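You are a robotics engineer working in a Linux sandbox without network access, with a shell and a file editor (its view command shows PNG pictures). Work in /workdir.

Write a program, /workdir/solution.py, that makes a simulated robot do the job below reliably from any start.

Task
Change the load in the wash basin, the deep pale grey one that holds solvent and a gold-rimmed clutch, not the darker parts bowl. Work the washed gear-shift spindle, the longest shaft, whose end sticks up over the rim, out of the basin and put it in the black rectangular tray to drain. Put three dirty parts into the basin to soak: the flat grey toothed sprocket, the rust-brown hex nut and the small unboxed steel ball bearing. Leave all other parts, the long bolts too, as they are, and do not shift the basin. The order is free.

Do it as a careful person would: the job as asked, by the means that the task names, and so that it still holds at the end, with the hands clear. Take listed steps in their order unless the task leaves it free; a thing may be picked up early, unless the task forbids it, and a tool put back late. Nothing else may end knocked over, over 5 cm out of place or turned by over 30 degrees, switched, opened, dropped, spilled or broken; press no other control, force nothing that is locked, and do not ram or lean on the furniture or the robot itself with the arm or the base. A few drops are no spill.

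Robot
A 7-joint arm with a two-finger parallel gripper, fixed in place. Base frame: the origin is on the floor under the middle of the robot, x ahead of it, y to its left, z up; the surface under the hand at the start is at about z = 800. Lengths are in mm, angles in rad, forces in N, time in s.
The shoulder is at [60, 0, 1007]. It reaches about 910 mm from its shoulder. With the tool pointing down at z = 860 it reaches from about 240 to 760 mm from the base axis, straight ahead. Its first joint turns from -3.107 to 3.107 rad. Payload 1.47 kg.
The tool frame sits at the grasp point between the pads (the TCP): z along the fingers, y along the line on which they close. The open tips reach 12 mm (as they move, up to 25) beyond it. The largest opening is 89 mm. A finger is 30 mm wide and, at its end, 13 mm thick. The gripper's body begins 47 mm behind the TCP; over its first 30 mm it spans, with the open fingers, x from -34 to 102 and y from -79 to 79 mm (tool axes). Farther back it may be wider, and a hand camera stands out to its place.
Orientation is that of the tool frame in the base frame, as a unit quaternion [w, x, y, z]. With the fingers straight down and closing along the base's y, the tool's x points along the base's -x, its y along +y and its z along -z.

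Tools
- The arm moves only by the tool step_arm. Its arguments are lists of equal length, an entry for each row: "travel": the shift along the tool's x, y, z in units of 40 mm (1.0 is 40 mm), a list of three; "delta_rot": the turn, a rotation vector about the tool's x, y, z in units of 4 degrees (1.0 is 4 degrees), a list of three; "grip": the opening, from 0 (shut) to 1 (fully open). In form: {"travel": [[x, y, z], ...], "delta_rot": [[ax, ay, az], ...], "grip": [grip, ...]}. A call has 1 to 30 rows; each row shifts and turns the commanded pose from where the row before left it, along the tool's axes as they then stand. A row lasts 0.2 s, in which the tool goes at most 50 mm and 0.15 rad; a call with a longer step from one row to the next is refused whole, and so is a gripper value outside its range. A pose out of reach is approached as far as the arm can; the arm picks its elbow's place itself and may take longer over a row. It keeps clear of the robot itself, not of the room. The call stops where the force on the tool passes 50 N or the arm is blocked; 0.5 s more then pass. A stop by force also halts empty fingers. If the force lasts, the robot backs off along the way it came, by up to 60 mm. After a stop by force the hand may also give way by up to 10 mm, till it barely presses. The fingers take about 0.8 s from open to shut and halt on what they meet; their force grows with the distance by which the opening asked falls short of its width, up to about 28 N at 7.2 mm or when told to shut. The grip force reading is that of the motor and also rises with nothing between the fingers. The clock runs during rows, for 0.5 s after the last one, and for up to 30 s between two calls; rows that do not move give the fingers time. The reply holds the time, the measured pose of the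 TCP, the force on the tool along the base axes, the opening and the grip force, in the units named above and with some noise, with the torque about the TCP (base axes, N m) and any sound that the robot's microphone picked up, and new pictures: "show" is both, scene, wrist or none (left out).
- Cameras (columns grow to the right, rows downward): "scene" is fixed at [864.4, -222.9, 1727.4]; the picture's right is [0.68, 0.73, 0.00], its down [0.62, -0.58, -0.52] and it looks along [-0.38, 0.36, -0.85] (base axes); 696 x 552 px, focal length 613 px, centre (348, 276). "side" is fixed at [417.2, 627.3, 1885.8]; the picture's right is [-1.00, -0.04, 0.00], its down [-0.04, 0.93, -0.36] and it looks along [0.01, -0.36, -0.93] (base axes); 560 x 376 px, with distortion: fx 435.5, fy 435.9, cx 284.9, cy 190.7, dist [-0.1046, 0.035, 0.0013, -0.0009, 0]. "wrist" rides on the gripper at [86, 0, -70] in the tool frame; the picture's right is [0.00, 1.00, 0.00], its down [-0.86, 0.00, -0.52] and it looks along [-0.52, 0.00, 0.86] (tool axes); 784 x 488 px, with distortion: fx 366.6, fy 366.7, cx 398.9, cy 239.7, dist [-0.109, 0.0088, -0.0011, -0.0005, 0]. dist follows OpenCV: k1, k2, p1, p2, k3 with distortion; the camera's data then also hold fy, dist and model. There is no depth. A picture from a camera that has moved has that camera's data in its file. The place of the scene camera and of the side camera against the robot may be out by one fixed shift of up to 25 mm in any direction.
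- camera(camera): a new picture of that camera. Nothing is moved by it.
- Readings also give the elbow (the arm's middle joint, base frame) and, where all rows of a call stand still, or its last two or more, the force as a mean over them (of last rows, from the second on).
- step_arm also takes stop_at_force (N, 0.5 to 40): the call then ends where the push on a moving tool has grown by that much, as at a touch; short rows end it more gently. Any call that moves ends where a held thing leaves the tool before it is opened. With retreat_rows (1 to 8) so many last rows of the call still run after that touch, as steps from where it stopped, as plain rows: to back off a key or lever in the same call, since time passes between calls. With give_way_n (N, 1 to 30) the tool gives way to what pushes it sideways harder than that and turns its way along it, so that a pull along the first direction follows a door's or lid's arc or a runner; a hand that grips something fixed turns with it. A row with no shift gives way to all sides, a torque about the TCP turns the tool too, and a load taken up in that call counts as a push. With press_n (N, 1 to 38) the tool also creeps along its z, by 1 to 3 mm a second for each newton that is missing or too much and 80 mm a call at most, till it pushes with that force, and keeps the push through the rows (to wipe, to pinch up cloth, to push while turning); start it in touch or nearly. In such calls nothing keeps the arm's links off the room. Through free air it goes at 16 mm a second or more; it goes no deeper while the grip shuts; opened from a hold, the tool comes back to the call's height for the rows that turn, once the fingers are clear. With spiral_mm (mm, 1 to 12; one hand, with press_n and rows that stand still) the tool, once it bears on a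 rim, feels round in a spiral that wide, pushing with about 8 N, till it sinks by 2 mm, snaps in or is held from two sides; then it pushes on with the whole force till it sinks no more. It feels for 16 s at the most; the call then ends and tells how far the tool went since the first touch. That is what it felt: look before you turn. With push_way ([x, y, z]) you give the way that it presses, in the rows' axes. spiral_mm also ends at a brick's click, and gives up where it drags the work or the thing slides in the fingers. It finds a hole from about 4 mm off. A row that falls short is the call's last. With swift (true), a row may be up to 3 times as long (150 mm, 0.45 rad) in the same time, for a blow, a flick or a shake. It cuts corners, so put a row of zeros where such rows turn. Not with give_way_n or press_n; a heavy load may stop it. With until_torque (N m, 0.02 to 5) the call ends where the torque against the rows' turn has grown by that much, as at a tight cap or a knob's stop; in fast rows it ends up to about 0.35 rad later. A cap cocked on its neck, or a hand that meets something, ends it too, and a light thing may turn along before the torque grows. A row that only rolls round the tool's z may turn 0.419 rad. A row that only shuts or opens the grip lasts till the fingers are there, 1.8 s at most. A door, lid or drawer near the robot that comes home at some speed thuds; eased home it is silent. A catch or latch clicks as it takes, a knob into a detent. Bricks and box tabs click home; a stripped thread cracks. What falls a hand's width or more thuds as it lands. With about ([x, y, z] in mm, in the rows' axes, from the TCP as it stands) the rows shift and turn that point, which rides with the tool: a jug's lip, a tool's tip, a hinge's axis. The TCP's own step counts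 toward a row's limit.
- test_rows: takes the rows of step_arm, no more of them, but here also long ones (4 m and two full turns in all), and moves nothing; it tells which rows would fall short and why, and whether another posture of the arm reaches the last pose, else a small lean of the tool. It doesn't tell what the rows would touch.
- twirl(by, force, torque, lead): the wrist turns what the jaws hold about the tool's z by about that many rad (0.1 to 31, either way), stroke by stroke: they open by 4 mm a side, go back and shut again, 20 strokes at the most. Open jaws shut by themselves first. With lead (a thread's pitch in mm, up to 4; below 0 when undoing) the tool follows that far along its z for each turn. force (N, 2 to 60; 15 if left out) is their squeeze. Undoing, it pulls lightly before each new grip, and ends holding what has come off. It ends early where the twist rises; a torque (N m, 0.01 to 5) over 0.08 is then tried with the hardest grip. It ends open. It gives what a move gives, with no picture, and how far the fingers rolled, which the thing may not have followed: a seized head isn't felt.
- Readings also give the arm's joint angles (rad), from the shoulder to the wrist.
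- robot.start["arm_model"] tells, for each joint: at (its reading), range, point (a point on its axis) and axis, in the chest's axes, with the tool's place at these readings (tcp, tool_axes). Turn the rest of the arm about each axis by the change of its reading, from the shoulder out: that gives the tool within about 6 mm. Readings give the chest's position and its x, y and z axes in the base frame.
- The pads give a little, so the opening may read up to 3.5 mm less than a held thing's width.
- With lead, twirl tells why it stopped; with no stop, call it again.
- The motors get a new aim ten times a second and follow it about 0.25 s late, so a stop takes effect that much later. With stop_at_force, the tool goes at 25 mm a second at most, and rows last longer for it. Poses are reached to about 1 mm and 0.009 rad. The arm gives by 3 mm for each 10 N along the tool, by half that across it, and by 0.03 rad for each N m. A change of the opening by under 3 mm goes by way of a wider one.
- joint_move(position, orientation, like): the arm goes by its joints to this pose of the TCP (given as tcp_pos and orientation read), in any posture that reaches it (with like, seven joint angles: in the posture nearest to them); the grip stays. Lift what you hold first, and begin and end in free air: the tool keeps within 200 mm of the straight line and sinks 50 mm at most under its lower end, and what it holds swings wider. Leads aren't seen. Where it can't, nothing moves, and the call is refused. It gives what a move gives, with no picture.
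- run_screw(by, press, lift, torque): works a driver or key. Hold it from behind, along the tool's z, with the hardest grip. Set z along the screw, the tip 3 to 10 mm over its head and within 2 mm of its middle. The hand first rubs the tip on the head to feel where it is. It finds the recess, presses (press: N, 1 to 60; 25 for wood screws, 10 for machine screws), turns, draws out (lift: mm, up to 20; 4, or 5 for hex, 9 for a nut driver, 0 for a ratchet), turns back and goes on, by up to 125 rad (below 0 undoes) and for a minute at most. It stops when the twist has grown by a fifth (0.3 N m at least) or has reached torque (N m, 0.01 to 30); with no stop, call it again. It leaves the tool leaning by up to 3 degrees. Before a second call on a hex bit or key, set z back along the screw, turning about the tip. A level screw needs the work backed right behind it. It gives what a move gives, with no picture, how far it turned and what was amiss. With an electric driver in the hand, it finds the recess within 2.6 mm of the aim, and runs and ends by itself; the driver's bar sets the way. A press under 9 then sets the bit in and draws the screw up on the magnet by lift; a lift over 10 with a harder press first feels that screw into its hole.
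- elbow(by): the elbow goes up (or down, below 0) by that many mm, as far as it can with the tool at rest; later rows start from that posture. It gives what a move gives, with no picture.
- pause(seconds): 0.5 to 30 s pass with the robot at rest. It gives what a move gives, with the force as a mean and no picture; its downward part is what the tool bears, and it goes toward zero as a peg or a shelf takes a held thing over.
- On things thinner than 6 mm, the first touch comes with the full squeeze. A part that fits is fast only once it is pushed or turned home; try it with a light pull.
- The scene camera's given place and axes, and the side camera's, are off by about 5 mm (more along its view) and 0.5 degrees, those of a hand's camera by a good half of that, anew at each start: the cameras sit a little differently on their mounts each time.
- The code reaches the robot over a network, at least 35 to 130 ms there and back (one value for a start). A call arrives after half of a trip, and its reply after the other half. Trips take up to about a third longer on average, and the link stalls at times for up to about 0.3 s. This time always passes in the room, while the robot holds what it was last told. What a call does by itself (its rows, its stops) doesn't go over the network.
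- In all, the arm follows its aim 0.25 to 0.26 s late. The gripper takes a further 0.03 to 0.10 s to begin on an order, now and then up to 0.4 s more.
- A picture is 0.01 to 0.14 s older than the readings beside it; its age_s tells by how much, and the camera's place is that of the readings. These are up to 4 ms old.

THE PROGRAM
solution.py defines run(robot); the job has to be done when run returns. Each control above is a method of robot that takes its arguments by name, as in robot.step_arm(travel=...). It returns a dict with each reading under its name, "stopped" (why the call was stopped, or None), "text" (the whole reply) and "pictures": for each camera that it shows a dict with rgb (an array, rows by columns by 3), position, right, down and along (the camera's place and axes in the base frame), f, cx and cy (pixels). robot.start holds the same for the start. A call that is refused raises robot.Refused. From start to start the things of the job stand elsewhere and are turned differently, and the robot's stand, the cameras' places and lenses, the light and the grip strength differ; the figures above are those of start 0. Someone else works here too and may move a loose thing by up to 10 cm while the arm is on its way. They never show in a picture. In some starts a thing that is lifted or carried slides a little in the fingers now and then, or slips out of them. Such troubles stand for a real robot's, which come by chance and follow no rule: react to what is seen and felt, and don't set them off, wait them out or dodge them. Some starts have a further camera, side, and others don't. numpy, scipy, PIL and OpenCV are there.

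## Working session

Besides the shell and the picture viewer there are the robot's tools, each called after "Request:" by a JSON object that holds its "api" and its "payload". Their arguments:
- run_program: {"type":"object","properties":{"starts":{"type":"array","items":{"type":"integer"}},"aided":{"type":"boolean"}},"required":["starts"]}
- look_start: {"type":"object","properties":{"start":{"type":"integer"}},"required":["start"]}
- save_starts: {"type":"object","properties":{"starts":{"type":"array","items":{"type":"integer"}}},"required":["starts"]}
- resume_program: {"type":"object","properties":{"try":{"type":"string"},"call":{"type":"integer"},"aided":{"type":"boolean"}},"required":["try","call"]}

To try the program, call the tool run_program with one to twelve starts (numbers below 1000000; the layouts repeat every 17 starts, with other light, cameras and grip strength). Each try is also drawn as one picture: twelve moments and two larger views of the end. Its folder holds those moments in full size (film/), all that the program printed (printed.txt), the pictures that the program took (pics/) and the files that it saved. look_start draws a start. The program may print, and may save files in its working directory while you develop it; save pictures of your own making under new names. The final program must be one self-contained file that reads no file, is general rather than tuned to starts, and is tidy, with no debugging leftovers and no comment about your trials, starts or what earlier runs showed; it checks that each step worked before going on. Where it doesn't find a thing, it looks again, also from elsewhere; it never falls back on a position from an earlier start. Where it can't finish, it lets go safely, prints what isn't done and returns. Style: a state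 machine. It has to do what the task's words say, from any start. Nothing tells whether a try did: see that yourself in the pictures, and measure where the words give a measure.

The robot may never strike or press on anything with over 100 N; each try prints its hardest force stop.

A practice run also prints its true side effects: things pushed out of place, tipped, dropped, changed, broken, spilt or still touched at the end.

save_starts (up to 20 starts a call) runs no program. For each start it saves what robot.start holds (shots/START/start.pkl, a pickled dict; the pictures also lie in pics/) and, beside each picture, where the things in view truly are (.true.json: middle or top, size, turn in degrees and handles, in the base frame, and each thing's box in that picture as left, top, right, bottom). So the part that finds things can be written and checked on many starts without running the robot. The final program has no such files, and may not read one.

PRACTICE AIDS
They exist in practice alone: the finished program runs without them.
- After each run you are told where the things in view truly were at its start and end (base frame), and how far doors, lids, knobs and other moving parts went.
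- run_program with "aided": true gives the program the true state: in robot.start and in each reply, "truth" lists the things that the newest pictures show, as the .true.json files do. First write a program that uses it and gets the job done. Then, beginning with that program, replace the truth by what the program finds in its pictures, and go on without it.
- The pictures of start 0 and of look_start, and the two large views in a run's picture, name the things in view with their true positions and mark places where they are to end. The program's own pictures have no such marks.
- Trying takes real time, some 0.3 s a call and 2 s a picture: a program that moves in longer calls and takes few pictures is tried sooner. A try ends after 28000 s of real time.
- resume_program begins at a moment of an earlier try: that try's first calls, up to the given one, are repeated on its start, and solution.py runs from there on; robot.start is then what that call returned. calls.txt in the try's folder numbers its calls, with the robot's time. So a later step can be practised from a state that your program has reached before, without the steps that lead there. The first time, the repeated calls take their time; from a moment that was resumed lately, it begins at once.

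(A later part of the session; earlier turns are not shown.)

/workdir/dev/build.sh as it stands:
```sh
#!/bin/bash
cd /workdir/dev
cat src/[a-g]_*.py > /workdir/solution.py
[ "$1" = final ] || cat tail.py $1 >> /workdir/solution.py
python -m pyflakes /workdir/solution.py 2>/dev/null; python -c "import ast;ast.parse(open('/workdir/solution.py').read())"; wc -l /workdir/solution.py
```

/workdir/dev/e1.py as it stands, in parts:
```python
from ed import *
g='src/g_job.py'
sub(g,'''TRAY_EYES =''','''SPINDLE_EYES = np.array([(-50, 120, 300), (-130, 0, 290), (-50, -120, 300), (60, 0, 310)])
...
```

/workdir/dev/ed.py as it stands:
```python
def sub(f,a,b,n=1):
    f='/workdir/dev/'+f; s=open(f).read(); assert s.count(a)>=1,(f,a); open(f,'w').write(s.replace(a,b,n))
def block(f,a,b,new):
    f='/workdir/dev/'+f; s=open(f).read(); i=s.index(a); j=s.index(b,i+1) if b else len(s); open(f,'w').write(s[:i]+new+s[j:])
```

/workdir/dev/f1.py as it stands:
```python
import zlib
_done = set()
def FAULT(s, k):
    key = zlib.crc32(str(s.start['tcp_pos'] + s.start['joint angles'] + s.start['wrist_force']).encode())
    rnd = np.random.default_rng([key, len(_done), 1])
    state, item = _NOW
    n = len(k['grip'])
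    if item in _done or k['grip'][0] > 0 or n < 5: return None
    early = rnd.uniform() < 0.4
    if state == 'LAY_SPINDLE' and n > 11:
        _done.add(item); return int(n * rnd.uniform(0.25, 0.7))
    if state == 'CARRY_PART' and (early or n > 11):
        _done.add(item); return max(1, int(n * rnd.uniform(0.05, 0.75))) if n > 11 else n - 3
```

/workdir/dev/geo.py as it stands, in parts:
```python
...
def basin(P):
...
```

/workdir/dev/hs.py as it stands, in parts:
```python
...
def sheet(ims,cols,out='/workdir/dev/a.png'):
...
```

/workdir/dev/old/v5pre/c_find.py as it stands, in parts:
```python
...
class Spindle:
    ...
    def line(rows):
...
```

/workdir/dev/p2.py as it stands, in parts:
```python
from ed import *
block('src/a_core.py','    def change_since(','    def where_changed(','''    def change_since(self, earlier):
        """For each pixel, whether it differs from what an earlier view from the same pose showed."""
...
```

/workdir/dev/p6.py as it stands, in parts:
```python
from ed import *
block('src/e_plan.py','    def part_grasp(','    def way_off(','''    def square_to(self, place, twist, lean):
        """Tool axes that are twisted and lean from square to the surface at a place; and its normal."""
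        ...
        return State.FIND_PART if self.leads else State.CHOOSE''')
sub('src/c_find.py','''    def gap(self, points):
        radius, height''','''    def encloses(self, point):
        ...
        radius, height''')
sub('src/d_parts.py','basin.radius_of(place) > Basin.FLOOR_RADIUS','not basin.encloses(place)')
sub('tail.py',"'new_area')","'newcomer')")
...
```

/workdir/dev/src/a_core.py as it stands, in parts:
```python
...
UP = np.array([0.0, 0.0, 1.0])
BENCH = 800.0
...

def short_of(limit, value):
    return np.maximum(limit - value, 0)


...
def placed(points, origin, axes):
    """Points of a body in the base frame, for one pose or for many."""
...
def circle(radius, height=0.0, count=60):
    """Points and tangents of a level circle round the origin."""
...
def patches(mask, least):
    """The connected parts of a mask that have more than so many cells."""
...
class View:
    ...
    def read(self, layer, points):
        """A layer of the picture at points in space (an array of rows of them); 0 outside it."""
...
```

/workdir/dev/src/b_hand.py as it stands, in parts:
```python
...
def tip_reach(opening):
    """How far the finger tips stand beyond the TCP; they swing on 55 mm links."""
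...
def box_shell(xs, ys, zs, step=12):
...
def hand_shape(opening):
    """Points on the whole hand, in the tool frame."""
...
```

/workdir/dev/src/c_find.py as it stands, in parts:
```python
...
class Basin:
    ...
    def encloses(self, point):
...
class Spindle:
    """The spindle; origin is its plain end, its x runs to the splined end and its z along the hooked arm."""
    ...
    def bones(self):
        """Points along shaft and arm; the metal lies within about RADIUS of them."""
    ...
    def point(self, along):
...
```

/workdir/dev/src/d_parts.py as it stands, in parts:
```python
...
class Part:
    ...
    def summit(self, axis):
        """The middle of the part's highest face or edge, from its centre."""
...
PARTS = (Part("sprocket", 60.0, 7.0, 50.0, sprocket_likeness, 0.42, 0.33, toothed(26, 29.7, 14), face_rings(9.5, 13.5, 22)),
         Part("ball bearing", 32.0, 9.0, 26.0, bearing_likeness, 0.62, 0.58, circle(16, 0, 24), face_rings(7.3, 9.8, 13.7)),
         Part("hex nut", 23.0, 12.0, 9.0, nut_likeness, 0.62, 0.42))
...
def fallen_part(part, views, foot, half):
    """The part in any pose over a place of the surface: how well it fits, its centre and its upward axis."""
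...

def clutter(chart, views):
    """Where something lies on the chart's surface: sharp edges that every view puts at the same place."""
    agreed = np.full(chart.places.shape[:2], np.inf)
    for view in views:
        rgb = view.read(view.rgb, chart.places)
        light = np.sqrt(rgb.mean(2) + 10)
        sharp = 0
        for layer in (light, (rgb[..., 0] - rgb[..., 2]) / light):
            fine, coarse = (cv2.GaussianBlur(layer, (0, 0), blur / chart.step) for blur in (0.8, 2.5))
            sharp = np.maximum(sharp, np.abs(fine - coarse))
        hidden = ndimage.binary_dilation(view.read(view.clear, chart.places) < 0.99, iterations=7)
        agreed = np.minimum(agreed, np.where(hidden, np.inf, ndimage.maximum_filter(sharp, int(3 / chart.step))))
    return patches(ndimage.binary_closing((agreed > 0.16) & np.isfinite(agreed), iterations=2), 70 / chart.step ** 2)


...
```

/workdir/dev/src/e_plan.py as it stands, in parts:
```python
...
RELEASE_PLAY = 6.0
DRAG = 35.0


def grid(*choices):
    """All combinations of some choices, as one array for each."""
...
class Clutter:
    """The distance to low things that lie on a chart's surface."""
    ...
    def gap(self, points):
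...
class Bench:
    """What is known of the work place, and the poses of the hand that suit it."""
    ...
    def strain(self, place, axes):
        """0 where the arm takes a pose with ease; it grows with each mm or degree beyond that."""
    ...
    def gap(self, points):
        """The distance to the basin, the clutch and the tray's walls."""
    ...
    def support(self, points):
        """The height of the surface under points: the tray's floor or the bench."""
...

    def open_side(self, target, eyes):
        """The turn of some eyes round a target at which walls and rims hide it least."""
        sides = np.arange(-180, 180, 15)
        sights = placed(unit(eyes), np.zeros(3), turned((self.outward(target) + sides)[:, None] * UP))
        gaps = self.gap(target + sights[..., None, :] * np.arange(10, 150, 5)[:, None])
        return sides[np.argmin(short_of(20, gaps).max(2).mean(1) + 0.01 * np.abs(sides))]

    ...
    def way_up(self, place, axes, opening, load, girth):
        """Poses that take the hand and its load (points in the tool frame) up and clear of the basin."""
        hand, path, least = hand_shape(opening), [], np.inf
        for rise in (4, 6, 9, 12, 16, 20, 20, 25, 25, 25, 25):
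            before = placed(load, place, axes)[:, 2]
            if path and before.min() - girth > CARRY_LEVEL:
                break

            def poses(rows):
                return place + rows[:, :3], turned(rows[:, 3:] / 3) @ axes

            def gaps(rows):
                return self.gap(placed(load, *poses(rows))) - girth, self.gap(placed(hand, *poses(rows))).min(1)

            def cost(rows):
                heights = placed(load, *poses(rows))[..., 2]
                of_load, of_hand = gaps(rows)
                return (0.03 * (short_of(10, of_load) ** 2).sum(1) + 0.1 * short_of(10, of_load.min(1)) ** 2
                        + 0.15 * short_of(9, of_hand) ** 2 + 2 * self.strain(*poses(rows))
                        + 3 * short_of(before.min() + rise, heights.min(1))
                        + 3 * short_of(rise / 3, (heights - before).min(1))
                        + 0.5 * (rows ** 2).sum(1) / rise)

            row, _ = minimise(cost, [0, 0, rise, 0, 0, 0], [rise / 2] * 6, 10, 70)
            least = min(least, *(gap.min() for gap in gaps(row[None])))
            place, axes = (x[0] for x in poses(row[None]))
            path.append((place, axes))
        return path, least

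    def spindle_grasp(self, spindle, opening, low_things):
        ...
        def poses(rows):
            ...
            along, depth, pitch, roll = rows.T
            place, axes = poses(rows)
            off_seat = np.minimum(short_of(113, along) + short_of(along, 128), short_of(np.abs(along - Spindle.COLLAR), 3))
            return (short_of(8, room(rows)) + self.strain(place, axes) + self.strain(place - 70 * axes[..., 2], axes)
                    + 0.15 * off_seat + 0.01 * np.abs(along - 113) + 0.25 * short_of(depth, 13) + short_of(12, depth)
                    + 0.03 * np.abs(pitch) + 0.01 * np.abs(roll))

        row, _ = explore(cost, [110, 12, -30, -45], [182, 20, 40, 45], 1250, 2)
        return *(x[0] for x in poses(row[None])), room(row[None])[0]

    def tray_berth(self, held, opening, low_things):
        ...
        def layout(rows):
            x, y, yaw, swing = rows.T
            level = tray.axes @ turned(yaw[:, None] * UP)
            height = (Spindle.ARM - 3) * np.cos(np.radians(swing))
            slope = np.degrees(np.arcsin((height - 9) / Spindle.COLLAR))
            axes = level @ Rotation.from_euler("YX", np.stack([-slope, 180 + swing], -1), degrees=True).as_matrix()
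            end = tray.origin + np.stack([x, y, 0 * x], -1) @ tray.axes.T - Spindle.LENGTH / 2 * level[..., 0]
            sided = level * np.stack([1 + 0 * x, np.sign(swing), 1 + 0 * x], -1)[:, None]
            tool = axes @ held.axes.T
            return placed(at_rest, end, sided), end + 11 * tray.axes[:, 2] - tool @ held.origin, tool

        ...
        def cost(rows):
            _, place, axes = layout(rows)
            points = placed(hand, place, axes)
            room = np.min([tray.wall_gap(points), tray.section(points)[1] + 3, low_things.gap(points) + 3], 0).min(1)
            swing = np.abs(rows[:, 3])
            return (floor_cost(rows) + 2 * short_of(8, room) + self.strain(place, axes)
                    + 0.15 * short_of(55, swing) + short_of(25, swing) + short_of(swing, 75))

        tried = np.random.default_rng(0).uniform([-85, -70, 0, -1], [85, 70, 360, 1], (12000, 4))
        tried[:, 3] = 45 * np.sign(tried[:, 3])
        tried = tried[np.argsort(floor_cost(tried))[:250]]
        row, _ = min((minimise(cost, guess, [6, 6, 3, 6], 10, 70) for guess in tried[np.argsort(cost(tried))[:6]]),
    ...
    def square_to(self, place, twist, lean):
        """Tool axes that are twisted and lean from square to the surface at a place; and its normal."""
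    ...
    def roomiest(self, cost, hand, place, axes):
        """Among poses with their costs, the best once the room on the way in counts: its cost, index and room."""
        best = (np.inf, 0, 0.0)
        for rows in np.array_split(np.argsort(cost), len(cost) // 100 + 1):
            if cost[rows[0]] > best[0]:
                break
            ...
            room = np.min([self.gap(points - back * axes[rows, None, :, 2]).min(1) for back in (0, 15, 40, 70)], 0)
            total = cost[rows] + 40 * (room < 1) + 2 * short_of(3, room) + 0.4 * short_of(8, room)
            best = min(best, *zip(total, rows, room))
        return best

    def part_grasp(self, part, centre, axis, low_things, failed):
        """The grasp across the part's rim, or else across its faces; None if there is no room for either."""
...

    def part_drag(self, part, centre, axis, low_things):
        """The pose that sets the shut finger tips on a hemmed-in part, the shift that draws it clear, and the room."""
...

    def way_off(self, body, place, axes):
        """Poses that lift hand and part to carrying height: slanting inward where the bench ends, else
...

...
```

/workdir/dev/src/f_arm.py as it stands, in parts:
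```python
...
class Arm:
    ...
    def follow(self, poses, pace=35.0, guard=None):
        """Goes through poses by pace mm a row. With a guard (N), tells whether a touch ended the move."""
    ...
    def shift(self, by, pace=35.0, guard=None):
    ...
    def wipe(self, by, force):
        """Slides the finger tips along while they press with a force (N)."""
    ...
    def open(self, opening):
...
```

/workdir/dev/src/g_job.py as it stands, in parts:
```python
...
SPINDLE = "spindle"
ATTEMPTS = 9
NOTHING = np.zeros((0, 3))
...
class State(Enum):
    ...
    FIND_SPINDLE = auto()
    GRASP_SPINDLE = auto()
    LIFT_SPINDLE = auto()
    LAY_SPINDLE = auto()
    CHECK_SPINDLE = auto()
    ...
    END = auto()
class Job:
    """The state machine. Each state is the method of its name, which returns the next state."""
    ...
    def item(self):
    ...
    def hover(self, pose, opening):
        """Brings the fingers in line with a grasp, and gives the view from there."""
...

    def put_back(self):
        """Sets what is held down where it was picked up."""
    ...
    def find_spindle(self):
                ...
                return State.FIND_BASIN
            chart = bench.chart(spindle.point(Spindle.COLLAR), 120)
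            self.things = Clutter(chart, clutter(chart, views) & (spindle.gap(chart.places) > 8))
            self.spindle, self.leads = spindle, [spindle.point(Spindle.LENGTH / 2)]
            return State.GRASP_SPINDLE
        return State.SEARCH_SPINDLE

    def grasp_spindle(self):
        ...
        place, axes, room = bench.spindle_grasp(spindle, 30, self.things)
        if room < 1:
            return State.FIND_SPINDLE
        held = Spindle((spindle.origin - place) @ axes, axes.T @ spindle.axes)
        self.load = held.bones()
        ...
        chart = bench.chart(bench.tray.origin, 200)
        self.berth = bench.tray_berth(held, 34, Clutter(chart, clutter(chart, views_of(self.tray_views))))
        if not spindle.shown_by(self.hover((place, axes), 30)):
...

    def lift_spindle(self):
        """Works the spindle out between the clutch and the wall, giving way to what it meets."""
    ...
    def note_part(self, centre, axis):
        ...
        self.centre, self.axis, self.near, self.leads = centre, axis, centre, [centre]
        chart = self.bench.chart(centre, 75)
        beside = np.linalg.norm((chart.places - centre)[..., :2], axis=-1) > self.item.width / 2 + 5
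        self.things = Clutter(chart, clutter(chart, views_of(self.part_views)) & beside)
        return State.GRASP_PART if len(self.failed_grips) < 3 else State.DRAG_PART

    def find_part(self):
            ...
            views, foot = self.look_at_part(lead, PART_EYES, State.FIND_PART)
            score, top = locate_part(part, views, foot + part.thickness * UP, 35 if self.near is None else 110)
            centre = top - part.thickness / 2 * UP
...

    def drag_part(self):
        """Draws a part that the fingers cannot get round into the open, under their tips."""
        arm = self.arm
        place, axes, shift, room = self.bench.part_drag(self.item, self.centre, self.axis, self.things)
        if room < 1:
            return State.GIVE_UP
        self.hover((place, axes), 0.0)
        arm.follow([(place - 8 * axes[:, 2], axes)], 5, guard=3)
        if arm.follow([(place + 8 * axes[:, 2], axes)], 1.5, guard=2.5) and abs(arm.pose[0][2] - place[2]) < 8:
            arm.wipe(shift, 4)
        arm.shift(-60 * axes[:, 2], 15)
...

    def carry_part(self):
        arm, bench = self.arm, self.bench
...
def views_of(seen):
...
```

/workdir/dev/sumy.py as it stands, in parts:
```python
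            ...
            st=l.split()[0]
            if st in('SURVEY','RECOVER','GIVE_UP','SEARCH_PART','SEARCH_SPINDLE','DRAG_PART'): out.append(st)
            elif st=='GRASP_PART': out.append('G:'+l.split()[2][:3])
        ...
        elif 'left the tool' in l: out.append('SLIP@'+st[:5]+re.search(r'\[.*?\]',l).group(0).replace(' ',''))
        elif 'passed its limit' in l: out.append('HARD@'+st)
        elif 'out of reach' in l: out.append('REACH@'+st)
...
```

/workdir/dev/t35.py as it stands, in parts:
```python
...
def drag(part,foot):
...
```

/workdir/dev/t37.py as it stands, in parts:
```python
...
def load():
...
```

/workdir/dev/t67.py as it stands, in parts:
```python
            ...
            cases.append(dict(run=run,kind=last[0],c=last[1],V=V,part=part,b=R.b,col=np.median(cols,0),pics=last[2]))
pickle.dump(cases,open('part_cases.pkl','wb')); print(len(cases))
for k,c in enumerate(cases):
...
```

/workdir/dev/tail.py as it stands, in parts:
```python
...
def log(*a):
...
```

View /workdir/dev/a.png

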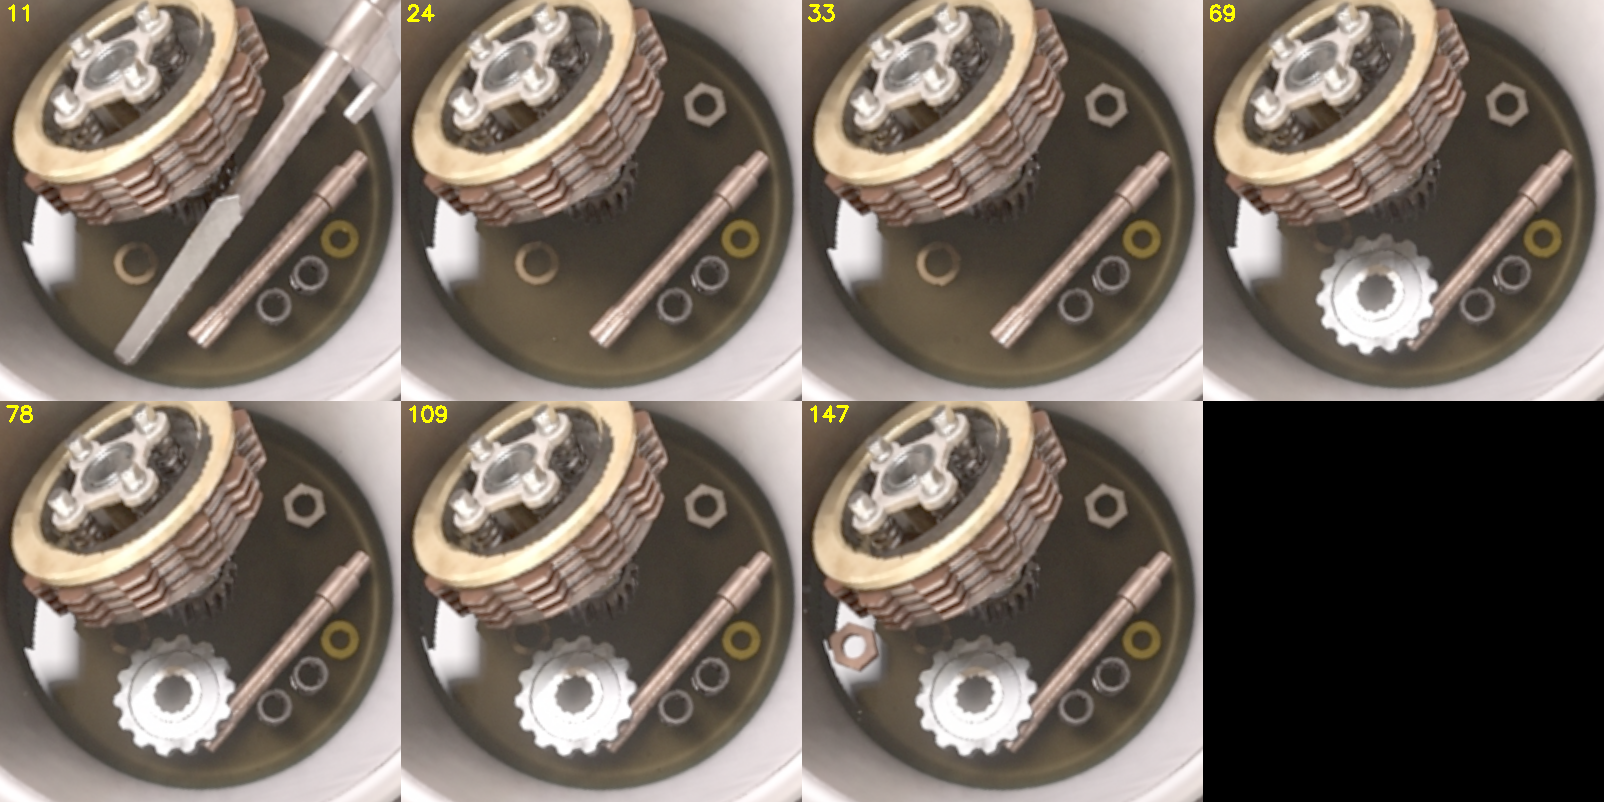

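```bash
cd /workdir/dev; python - <<'EOF'
from ed import *
g='src/g_job.py'; e='src/e_plan.py'; d='src/d_parts.py'
sub(d,'''def clutter(chart, views):
    """Where something lies on the chart's surface: sharp edges that every view puts at the same place."""''','''def bench_clutter(chart, views):
    """Where something lies on the mottled bench: yellower, greener or paler than it from every side."""
    least, places = np.inf, chart.places + 5 * UP
    for view in views:
        red, green, blue = np.moveaxis(cv2.GaussianBlur(view.read(view.rgb, places), (0, 0), 1.2), -1, 0)
        light = (red + green + blue) / 3 + 25
        look = np.dstack([(red + green - 2 * blue) / light, (2 * green - red - blue) / light, np.log(light)])
        least = np.minimum(least, np.where(view.read(view.clear, places)[..., None] > 0.99, look, np.inf))
    seen = np.isfinite(least[..., 0])
    differs = seen & (least - np.percentile(least[seen], 35, axis=0) > [0.13, 0.06, 0.55]).any(2)
    return patches(ndimage.binary_opening(ndimage.binary_closing(differs), iterations=2), 120 / chart.step ** 2)


def tray_clutter(chart, views):
    """Where something lies on the tray's smooth floor: sharp edges that every view puts at the same place."""''')
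sub(e,'''    def open_side(self''','''    def things_round(self, centre, half, views, apart):
        """What the views show lying round a thing; apart gives the distance of places from the thing itself."""
        chart = self.chart(centre, half)
        in_tray, distance = chart.places[..., 2] > BENCH + 4, apart(chart.places)
        return Clutter(chart, np.where(in_tray, tray_clutter(chart, views) & (distance > 5),
                                       bench_clutter(chart, views) & (distance > 2)))

    def open_side(self''')
# berth
sub(e,'''            height = (Spindle.ARM - 3) * np.cos(np.radians(swing))
            slope = np.degrees(np.arcsin((height - 9) / Spindle.COLLAR))
''','''            height = (Spindle.ARM - 3) * np.cos(np.radians(swing))
            slope = np.degrees(np.arcsin(short_of(height, 9) / Spindle.COLLAR))
''')
sub(e,'np.stack([1 + 0 * x, np.sign(swing), 1 + 0 * x], -1)[:, None]','np.stack([1 + 0 * x, np.sign(np.sin(np.radians(swing))), 1 + 0 * x], -1)[:, None]')
sub(e,'''+ 0.15 * short_of(55, swing) + short_of(25, swing) + short_of(swing, 75))

        tried = np.random.default_rng(0).uniform([-85, -70, 0, -1], [85, 70, 360, 1], (12000, 4))
        tried[:, 3] = 45 * np.sign(tried[:, 3])
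''','''+ 0.15 * short_of(55, swing) + short_of(25, swing) + 0.1 * short_of(0.8, -axes[:, 2, 2]) * 100)

        upright = np.degrees(np.arctan2(*held.axes[2, 1:]))
        tried = np.random.default_rng(0).uniform([-85, -70, 0, upright - 45], [85, 70, 360, upright + 45], (12000, 4))
''')
sub(e,'0.1 * short_of(0.8, -axes[:, 2, 2]) * 100','20 * short_of(0.8, -axes[:, 2, 2])')
sub(e,'''        return *(x[0] for x in poses(row[None])), room(row[None])[0]
''','''        place, axes = (x[0] for x in poses(row[None]))
        return place, axes, room(row[None])[0] if self.strain(place, axes) < BEYOND_REACH else 0.0
''')
sub(e,'''            total = cost[rows] + 40''','''            room *= self.strain(place[rows], axes[rows]) < BEYOND_REACH
            total = cost[rows] + 40''')
sub(e,'DRAG = 35.0\n','BEYOND_REACH = 12.0\n')
block(e,'    def part_drag(','    def way_off(','''    def open_way(self, points, length, low_things):
        """The direction along the surface in which some points gain the most room over a length."""
        axes, normal = self.square_to(points.mean(0), np.arange(0, 360, 15), 0)
        track = points[:, None] + axes[:, None, None, :, 0] * np.linspace(5, length, 8)[:, None]
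        track = track.reshape(len(axes), -1, 3)
        room = np.minimum(self.gap(track), low_things.beside(track) + 8)
        return axes[np.argmax((room.clip(max=60) - 3 * short_of(8, room)).mean(1)), :, 0]

    def tip_pose(self, seats, low_things):
        """The pose that sets the shut finger tips on one of some places, the earlier the better; None without room."""
        lean, twist, seat = grid([0, -10, 10, -20, 20, -30, 30], np.arange(-120, 121, 10), np.arange(len(seats)))
        axes, _ = self.square_to(seats[0], twist, lean)
        place = seats[seat] - tip_reach(0) * axes[..., 2]
        tips = placed(box_shell((-15, 15), (-12, 12), (0, 0), 8), seats[seat], axes)
        cost = (self.strain(place, axes) + 5 * seat / len(seats) + 0.3 * np.abs(lean) + 0.004 * np.abs(twist)
                + short_of(3, low_things.beside(tips).min(1)))
        _, best, room = self.roomiest(cost, hand_shape(0), place, axes)
        return (place[best], axes[best]) if room > 1 else None

''')
sub(e,'axes, normal = self.square_to(points.mean(0)','axes, _ = self.square_to(points.mean(0)')
sub(g,'''    GRASP_SPINDLE = auto()
''','''    GRASP_SPINDLE = auto()
    DRAG_SPINDLE = auto()
''')
sub(g,'''            chart = bench.chart(spindle.point(Spindle.COLLAR), 120)
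            self.things = Clutter(chart, clutter(chart, views) & (spindle.gap(chart.places) > 8))
            self.spindle, self.leads = spindle, [spindle.point(Spindle.LENGTH / 2)]
''','''            self.spindle, self.leads = spindle, [spindle.point(Spindle.LENGTH / 2)]
            self.things = bench.things_round(self.leads[0], 170, views, lambda places: spindle.gap(places) - 3)
''')
sub(g,'''        if room < 1:
            return State.FIND_SPINDLE
        held''','''        if room < 1:
            return State.DRAG_SPINDLE
        held''')
sub(g,'Clutter(chart, clutter(chart, views_of(self.tray_views)))','Clutter(chart, tray_clutter(chart, views_of(self.tray_views)))')
sub(g,'''    def lift_spindle(self):''','''    def drag_spindle(self):
        """Draws a spindle that lies on the bench, too near a wall for the fingers, into the open."""
        bench, spindle = self.bench, self.spindle
        way = bench.open_way(spindle.bones(), 50, self.things)
        seats = np.array([spindle.point(along) + aside * way + Spindle.RADIUS * UP
                          for along in (120, 100, 205, 80, 60, 40) for aside in (0, 8)])
        if seats[:, 2].max() < BENCH + 50 and not bench.basin.encloses(seats).any():
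            self.drag(bench.tip_pose(seats, self.things), 50 * way, 8)
        return State.FIND_SPINDLE

    def lift_spindle(self):''')
sub(g,'''        chart = self.bench.chart(centre, 75)
        beside = np.linalg.norm((chart.places - centre)[..., :2], axis=-1) > self.item.width / 2 + 5
        self.things = Clutter(chart, clutter(chart, views_of(self.part_views)) & beside)
        return State.GRASP_PART if len(self.failed_grips) < 3 else State.DRAG_PART
''','''        self.things = self.bench.things_round(centre, 75, views_of(self.part_views),
                                              lambda places: level_distance(places, centre) - self.item.width / 2)
        return State.GRASP_PART if len(self.failed_grips) < 2 else State.DRAG_PART
''')
block(g,'    def drag_part(self):','    def carry_part','''    def drag_part(self):
        """Draws a part that the fingers cannot get round into the open."""
        bench, part = self.bench, self.item
        way = bench.open_way(self.centre[None], 35 + part.width / 2, self.things)
        seats = self.centre + part.summit(self.axis) + np.linspace(0, part.width / 2 + 8, 7)[:, None] * way
        self.drag(bench.tip_pose(seats, self.things), 35 * way, 4)
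        self.failed_grips = []
        return State.FIND_PART

''')
sub(g,'''    def put_back(self):''','''    def drag(self, pose, shift, force):
        """Sets the shut finger tips down on a thing, if there is a pose for that, and slides it along under them."""
        if pose is None:
            return
        arm, (place, axes) = self.arm, pose
        self.hover(pose, 0.0)
        if not arm.follow([(place - 10 * axes[:, 2], axes)], 5, guard=3):
            if arm.follow([(place + 10 * axes[:, 2], axes)], 1.5, guard=2.5):
                arm.wipe(shift, force)
        arm.shift(-60 * axes[:, 2], 15)

    def put_back(self):''')
sub(g,'ATTEMPTS = 9','ATTEMPTS = 12')
a='src/a_core.py'
sub(a,'def short_of(','''def level_distance(a, b):
    return np.linalg.norm(np.subtract(a, b)[..., :2], axis=-1)


def short_of(''')
import re
for f in ('src/c_find.py',d,e,g):
    s=open(f).read()
    s2=re.sub(r'np\.linalg\.norm\(\((\S+) - (\S+)\)\[(?:\.\.\., |:, )?:2\](?:, axis=-?1)?\)',r'level_distance(\1, \2)',s)
    open(f,'w').write(s2)
EOF
grep -n "level_distance" src/*.py | cut -c1-150; sed -i "s/^_wrapm(Bench, 'part_drag'.*/_wrapm(Bench, 'open_way', lambda s, r: (r,)); _wrapm(Bench, 'tip_pose', lambda s, r: (r and (r[0], r[1][:, 2], r[1][:, 1]),))/" tail.py; sed -i "s/'SEARCH_SPINDLE','DRAG_PART'/'SEARCH_SPINDLE','DRAG_PART','DRAG_SPINDLE'/; s/elif 'passed its limit' in l/elif 'passed its limit' in l or 'was blocked' in l/" sumy.py; ./build.sh
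cat > t68.py <<'EOF'
from hs import *
cases=pickle.load(open('part_cases.pkl','rb')); ims=[]
for k in map(int,sys.argv[1:]):
    c=cases[k]; V=c['V']; part=PARTS[c['part']]; b=Bench(c['b'].shoulder); b.__dict__.update(c['b'].__dict__)
    for v in V: v.clear=v.clear.astype('f4')
    centre=c['c']-(part.thickness/2*UP if c['kind']=='locate_part' else 0); axis=UP
    if c['kind']!='locate_part': _,centre,axis=fallen_part(part,V,centre*[1,1,0]+b.support(centre)*UP,10)
    th=b.things_round(centre,75,V,lambda p:level_distance(p,centre)-part.width/2); ch=th.chart
    im=V[0].read(V[0].rgb,ch.places)[...,::-1]; im=255*(im/255)**.7; m=th.distance<=0; im[m]=im[m]*.5+[0,0,110]
    im=cv2.resize(im,None,fx=2,fy=2); px=lambda q:tuple((2*(q-ch.places[0,0])[:2]).round().astype(int))
    g=b.part_grasp(part,centre,axis,th,[])
    if g:
        H=placed(hand_shape(g.opening),g.place,g.axes)
        for q in H[H[:,2]<centre[2]+14]: cv2.circle(im,px(q),1,(0,255,0),-1)
    way=b.open_way(centre[None],35+part.width/2,th); cv2.line(im,px(centre),px(centre+35*way),(255,255,0),1)
    p=b.tip_pose(centre+part.summit(axis)+np.linspace(0,part.width/2+8,7)[:,None]*way,th)
    if p:
        H=placed(hand_shape(0),*p)
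        for q in H[H[:,2]<H[:,2].min()+7]: cv2.circle(im,px(q),1,(255,0,255),-1)
    im=im[::-1].clip(0,255).astype('u1').copy(); cv2.putText(im,str(k),(5,20),0,.7,(0,255,255),2); ims.append(im)
    print(k,g and (round(g.room,1),round(b.strain(g.place,g.axes),1)),end='; ')
sheet(ims,5)
EOF
python t68.py 1 3 18 25 27 31 46 77 78 93 94 101 112 49 57 87 9 0 4 69
```

```text
src/a_core.py:32:def level_distance(a, b):
src/c_find.py:31:        return level_distance(points, self.origin)
src/c_find.py:265:        keep = ((level_distance(point, centre) < radius) & (np.abs(direction[:, 2]) < 0.85)
src/d_parts.py:133:    distance = level_distance(chart.places, near)
src/d_parts.py:148:        inside = level_distance(chart.places, near) < half
src/d_parts.py:241:        taken[level_distance(chart.places, place) < part.width / 2] = 1.0
src/e_plan.py:126:            ends.append([outward, level_distance(place, self.shoulder), place[2], outward + twist,
src/g_job.py:119:        nearest = sorted(seen, key=lambda pair: level_distance(pair[1].eye, place))
src/g_job.py:158:        if level_distance(arm.aim[0], self.way_in[-1][0]) > 60:
src/g_job.py:337:                                              lambda places: level_distance(places, centre) - self.item.width / 2)
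src/g_job.py:354:                return state if level_distance(centre, foot) < 35 else State.FIND_PART
2025 /workdir/solution.py
1 (np.float64(3.7), np.float64(0.0)); 3 (np.float64(4.4), np.float64(0.0)); 18 (np.float64(43.8), np.float64(0.0)); 25 (np.float64(14.7), np.float64(0.0)); 27 (np.float64(4.7), np.float64(0.0)); 31 (np.float64(11.9), np.float64(0.0)); 46 (np.float64(3.3), np.float64(0.0)); 77 (np.float64(6.0), np.float64(0.0)); 78 (np.float64(4.4), np.float64(0.0)); 93 (np.float64(112.1), np.float64(0.0)); 94 (np.float64(127.0), np.float64(0.0)); 101 (np.float64(263.8), np.float64(0.0)); 112 (np.float64(6.9), np.float64(0.0)); 49 (np.float64(46.7), np.float64(0.0)); 57 (np.float64(97.3), np.float64(0.0)); 87 (np.float64(40.1), np.float64(0.0)); 9 None; 0 (np.float64(14.0), np.float64(0.0)); 4 (np.float64(14.3), np.float64(0.0)); 69 (np.float64(43.2), np.float64(0.0)); 
```

View /workdir/dev/a.png

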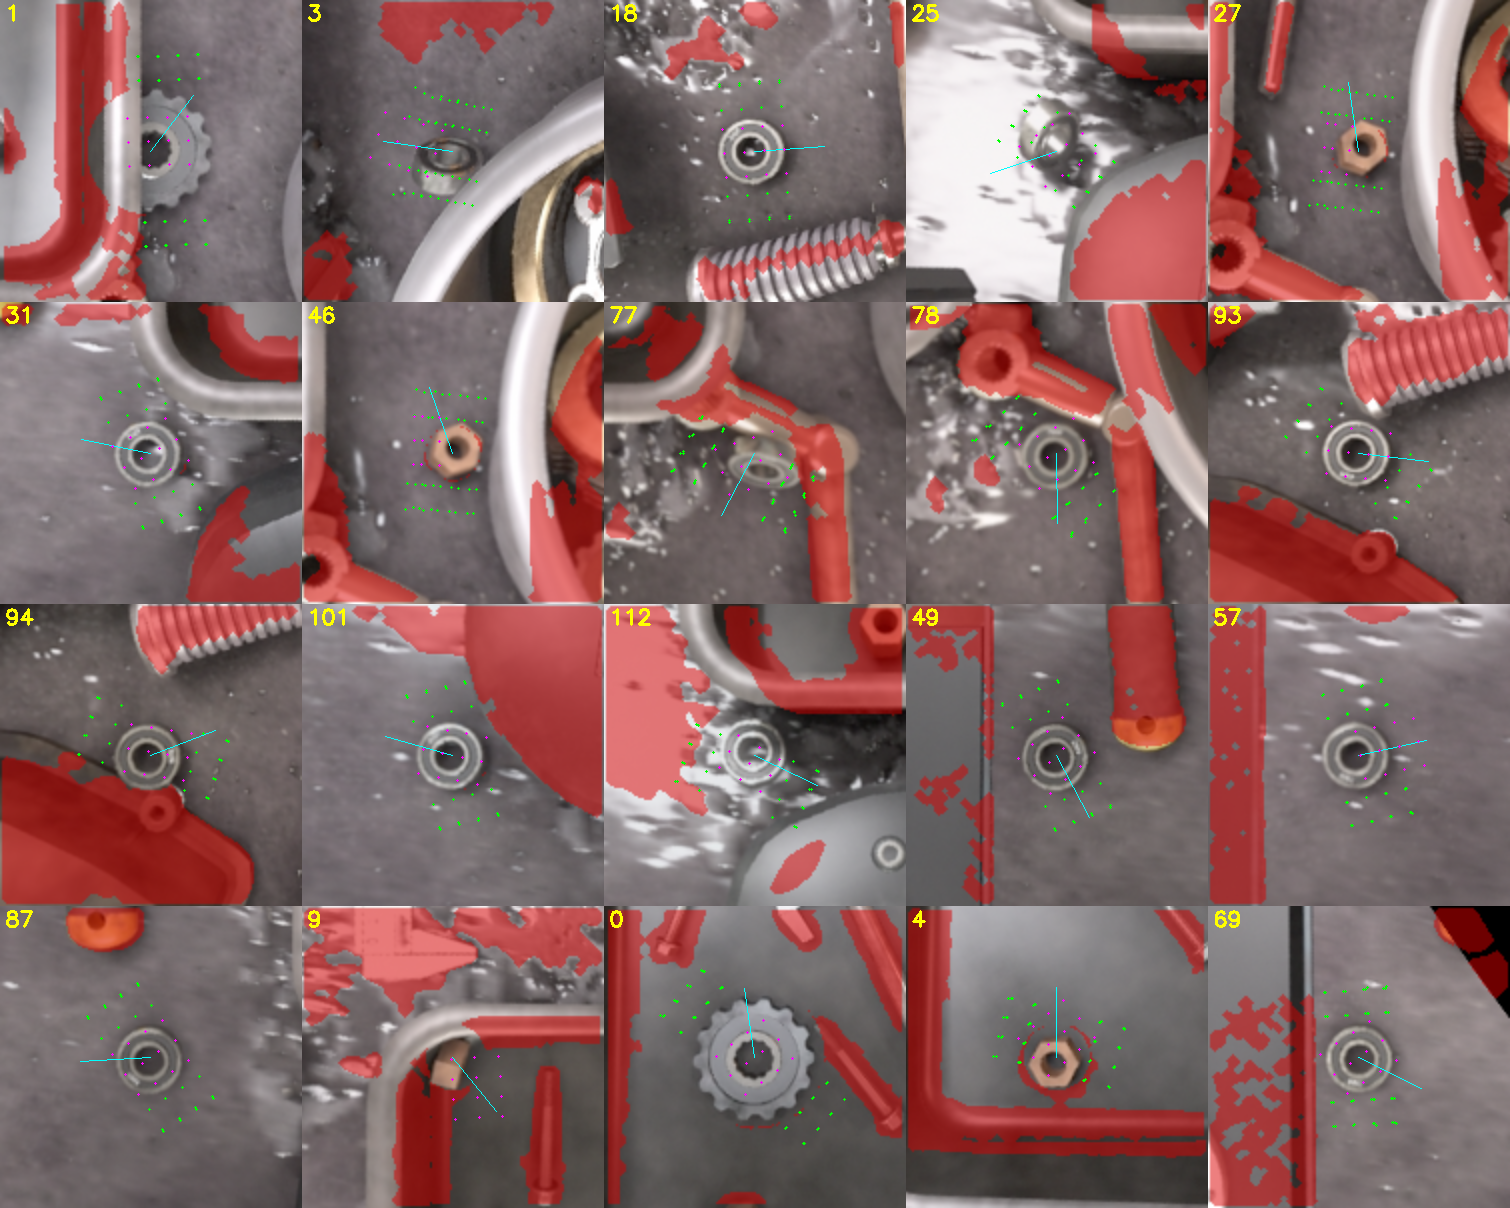

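```bash
cd /workdir/dev; python - <<'EOF'
from ed import *
e='src/e_plan.py'
sub(e,'+ short_of(3, low_things.beside(tips).min(1)))','+ 3 * short_of(3, low_things.beside(tips)).mean(1))')
sub(e,'(distance > 5),','(distance > 6),'); sub(e,'(distance > 2)))','(distance > 3)))')
open('f3.py','w').write(open('f1.py').read().replace('uniform(0.25, 0.7)','uniform(0.35, 0.8)')+'''
_init = Job.__init__
def _only(self, robot):
    _init(self, robot); self.waiting = [SPINDLE]; self.done = list(PARTS)
Job.__init__ = _only
''')
EOF
./build.sh f3.py
```

```text
2043 /workdir/solution.py
```

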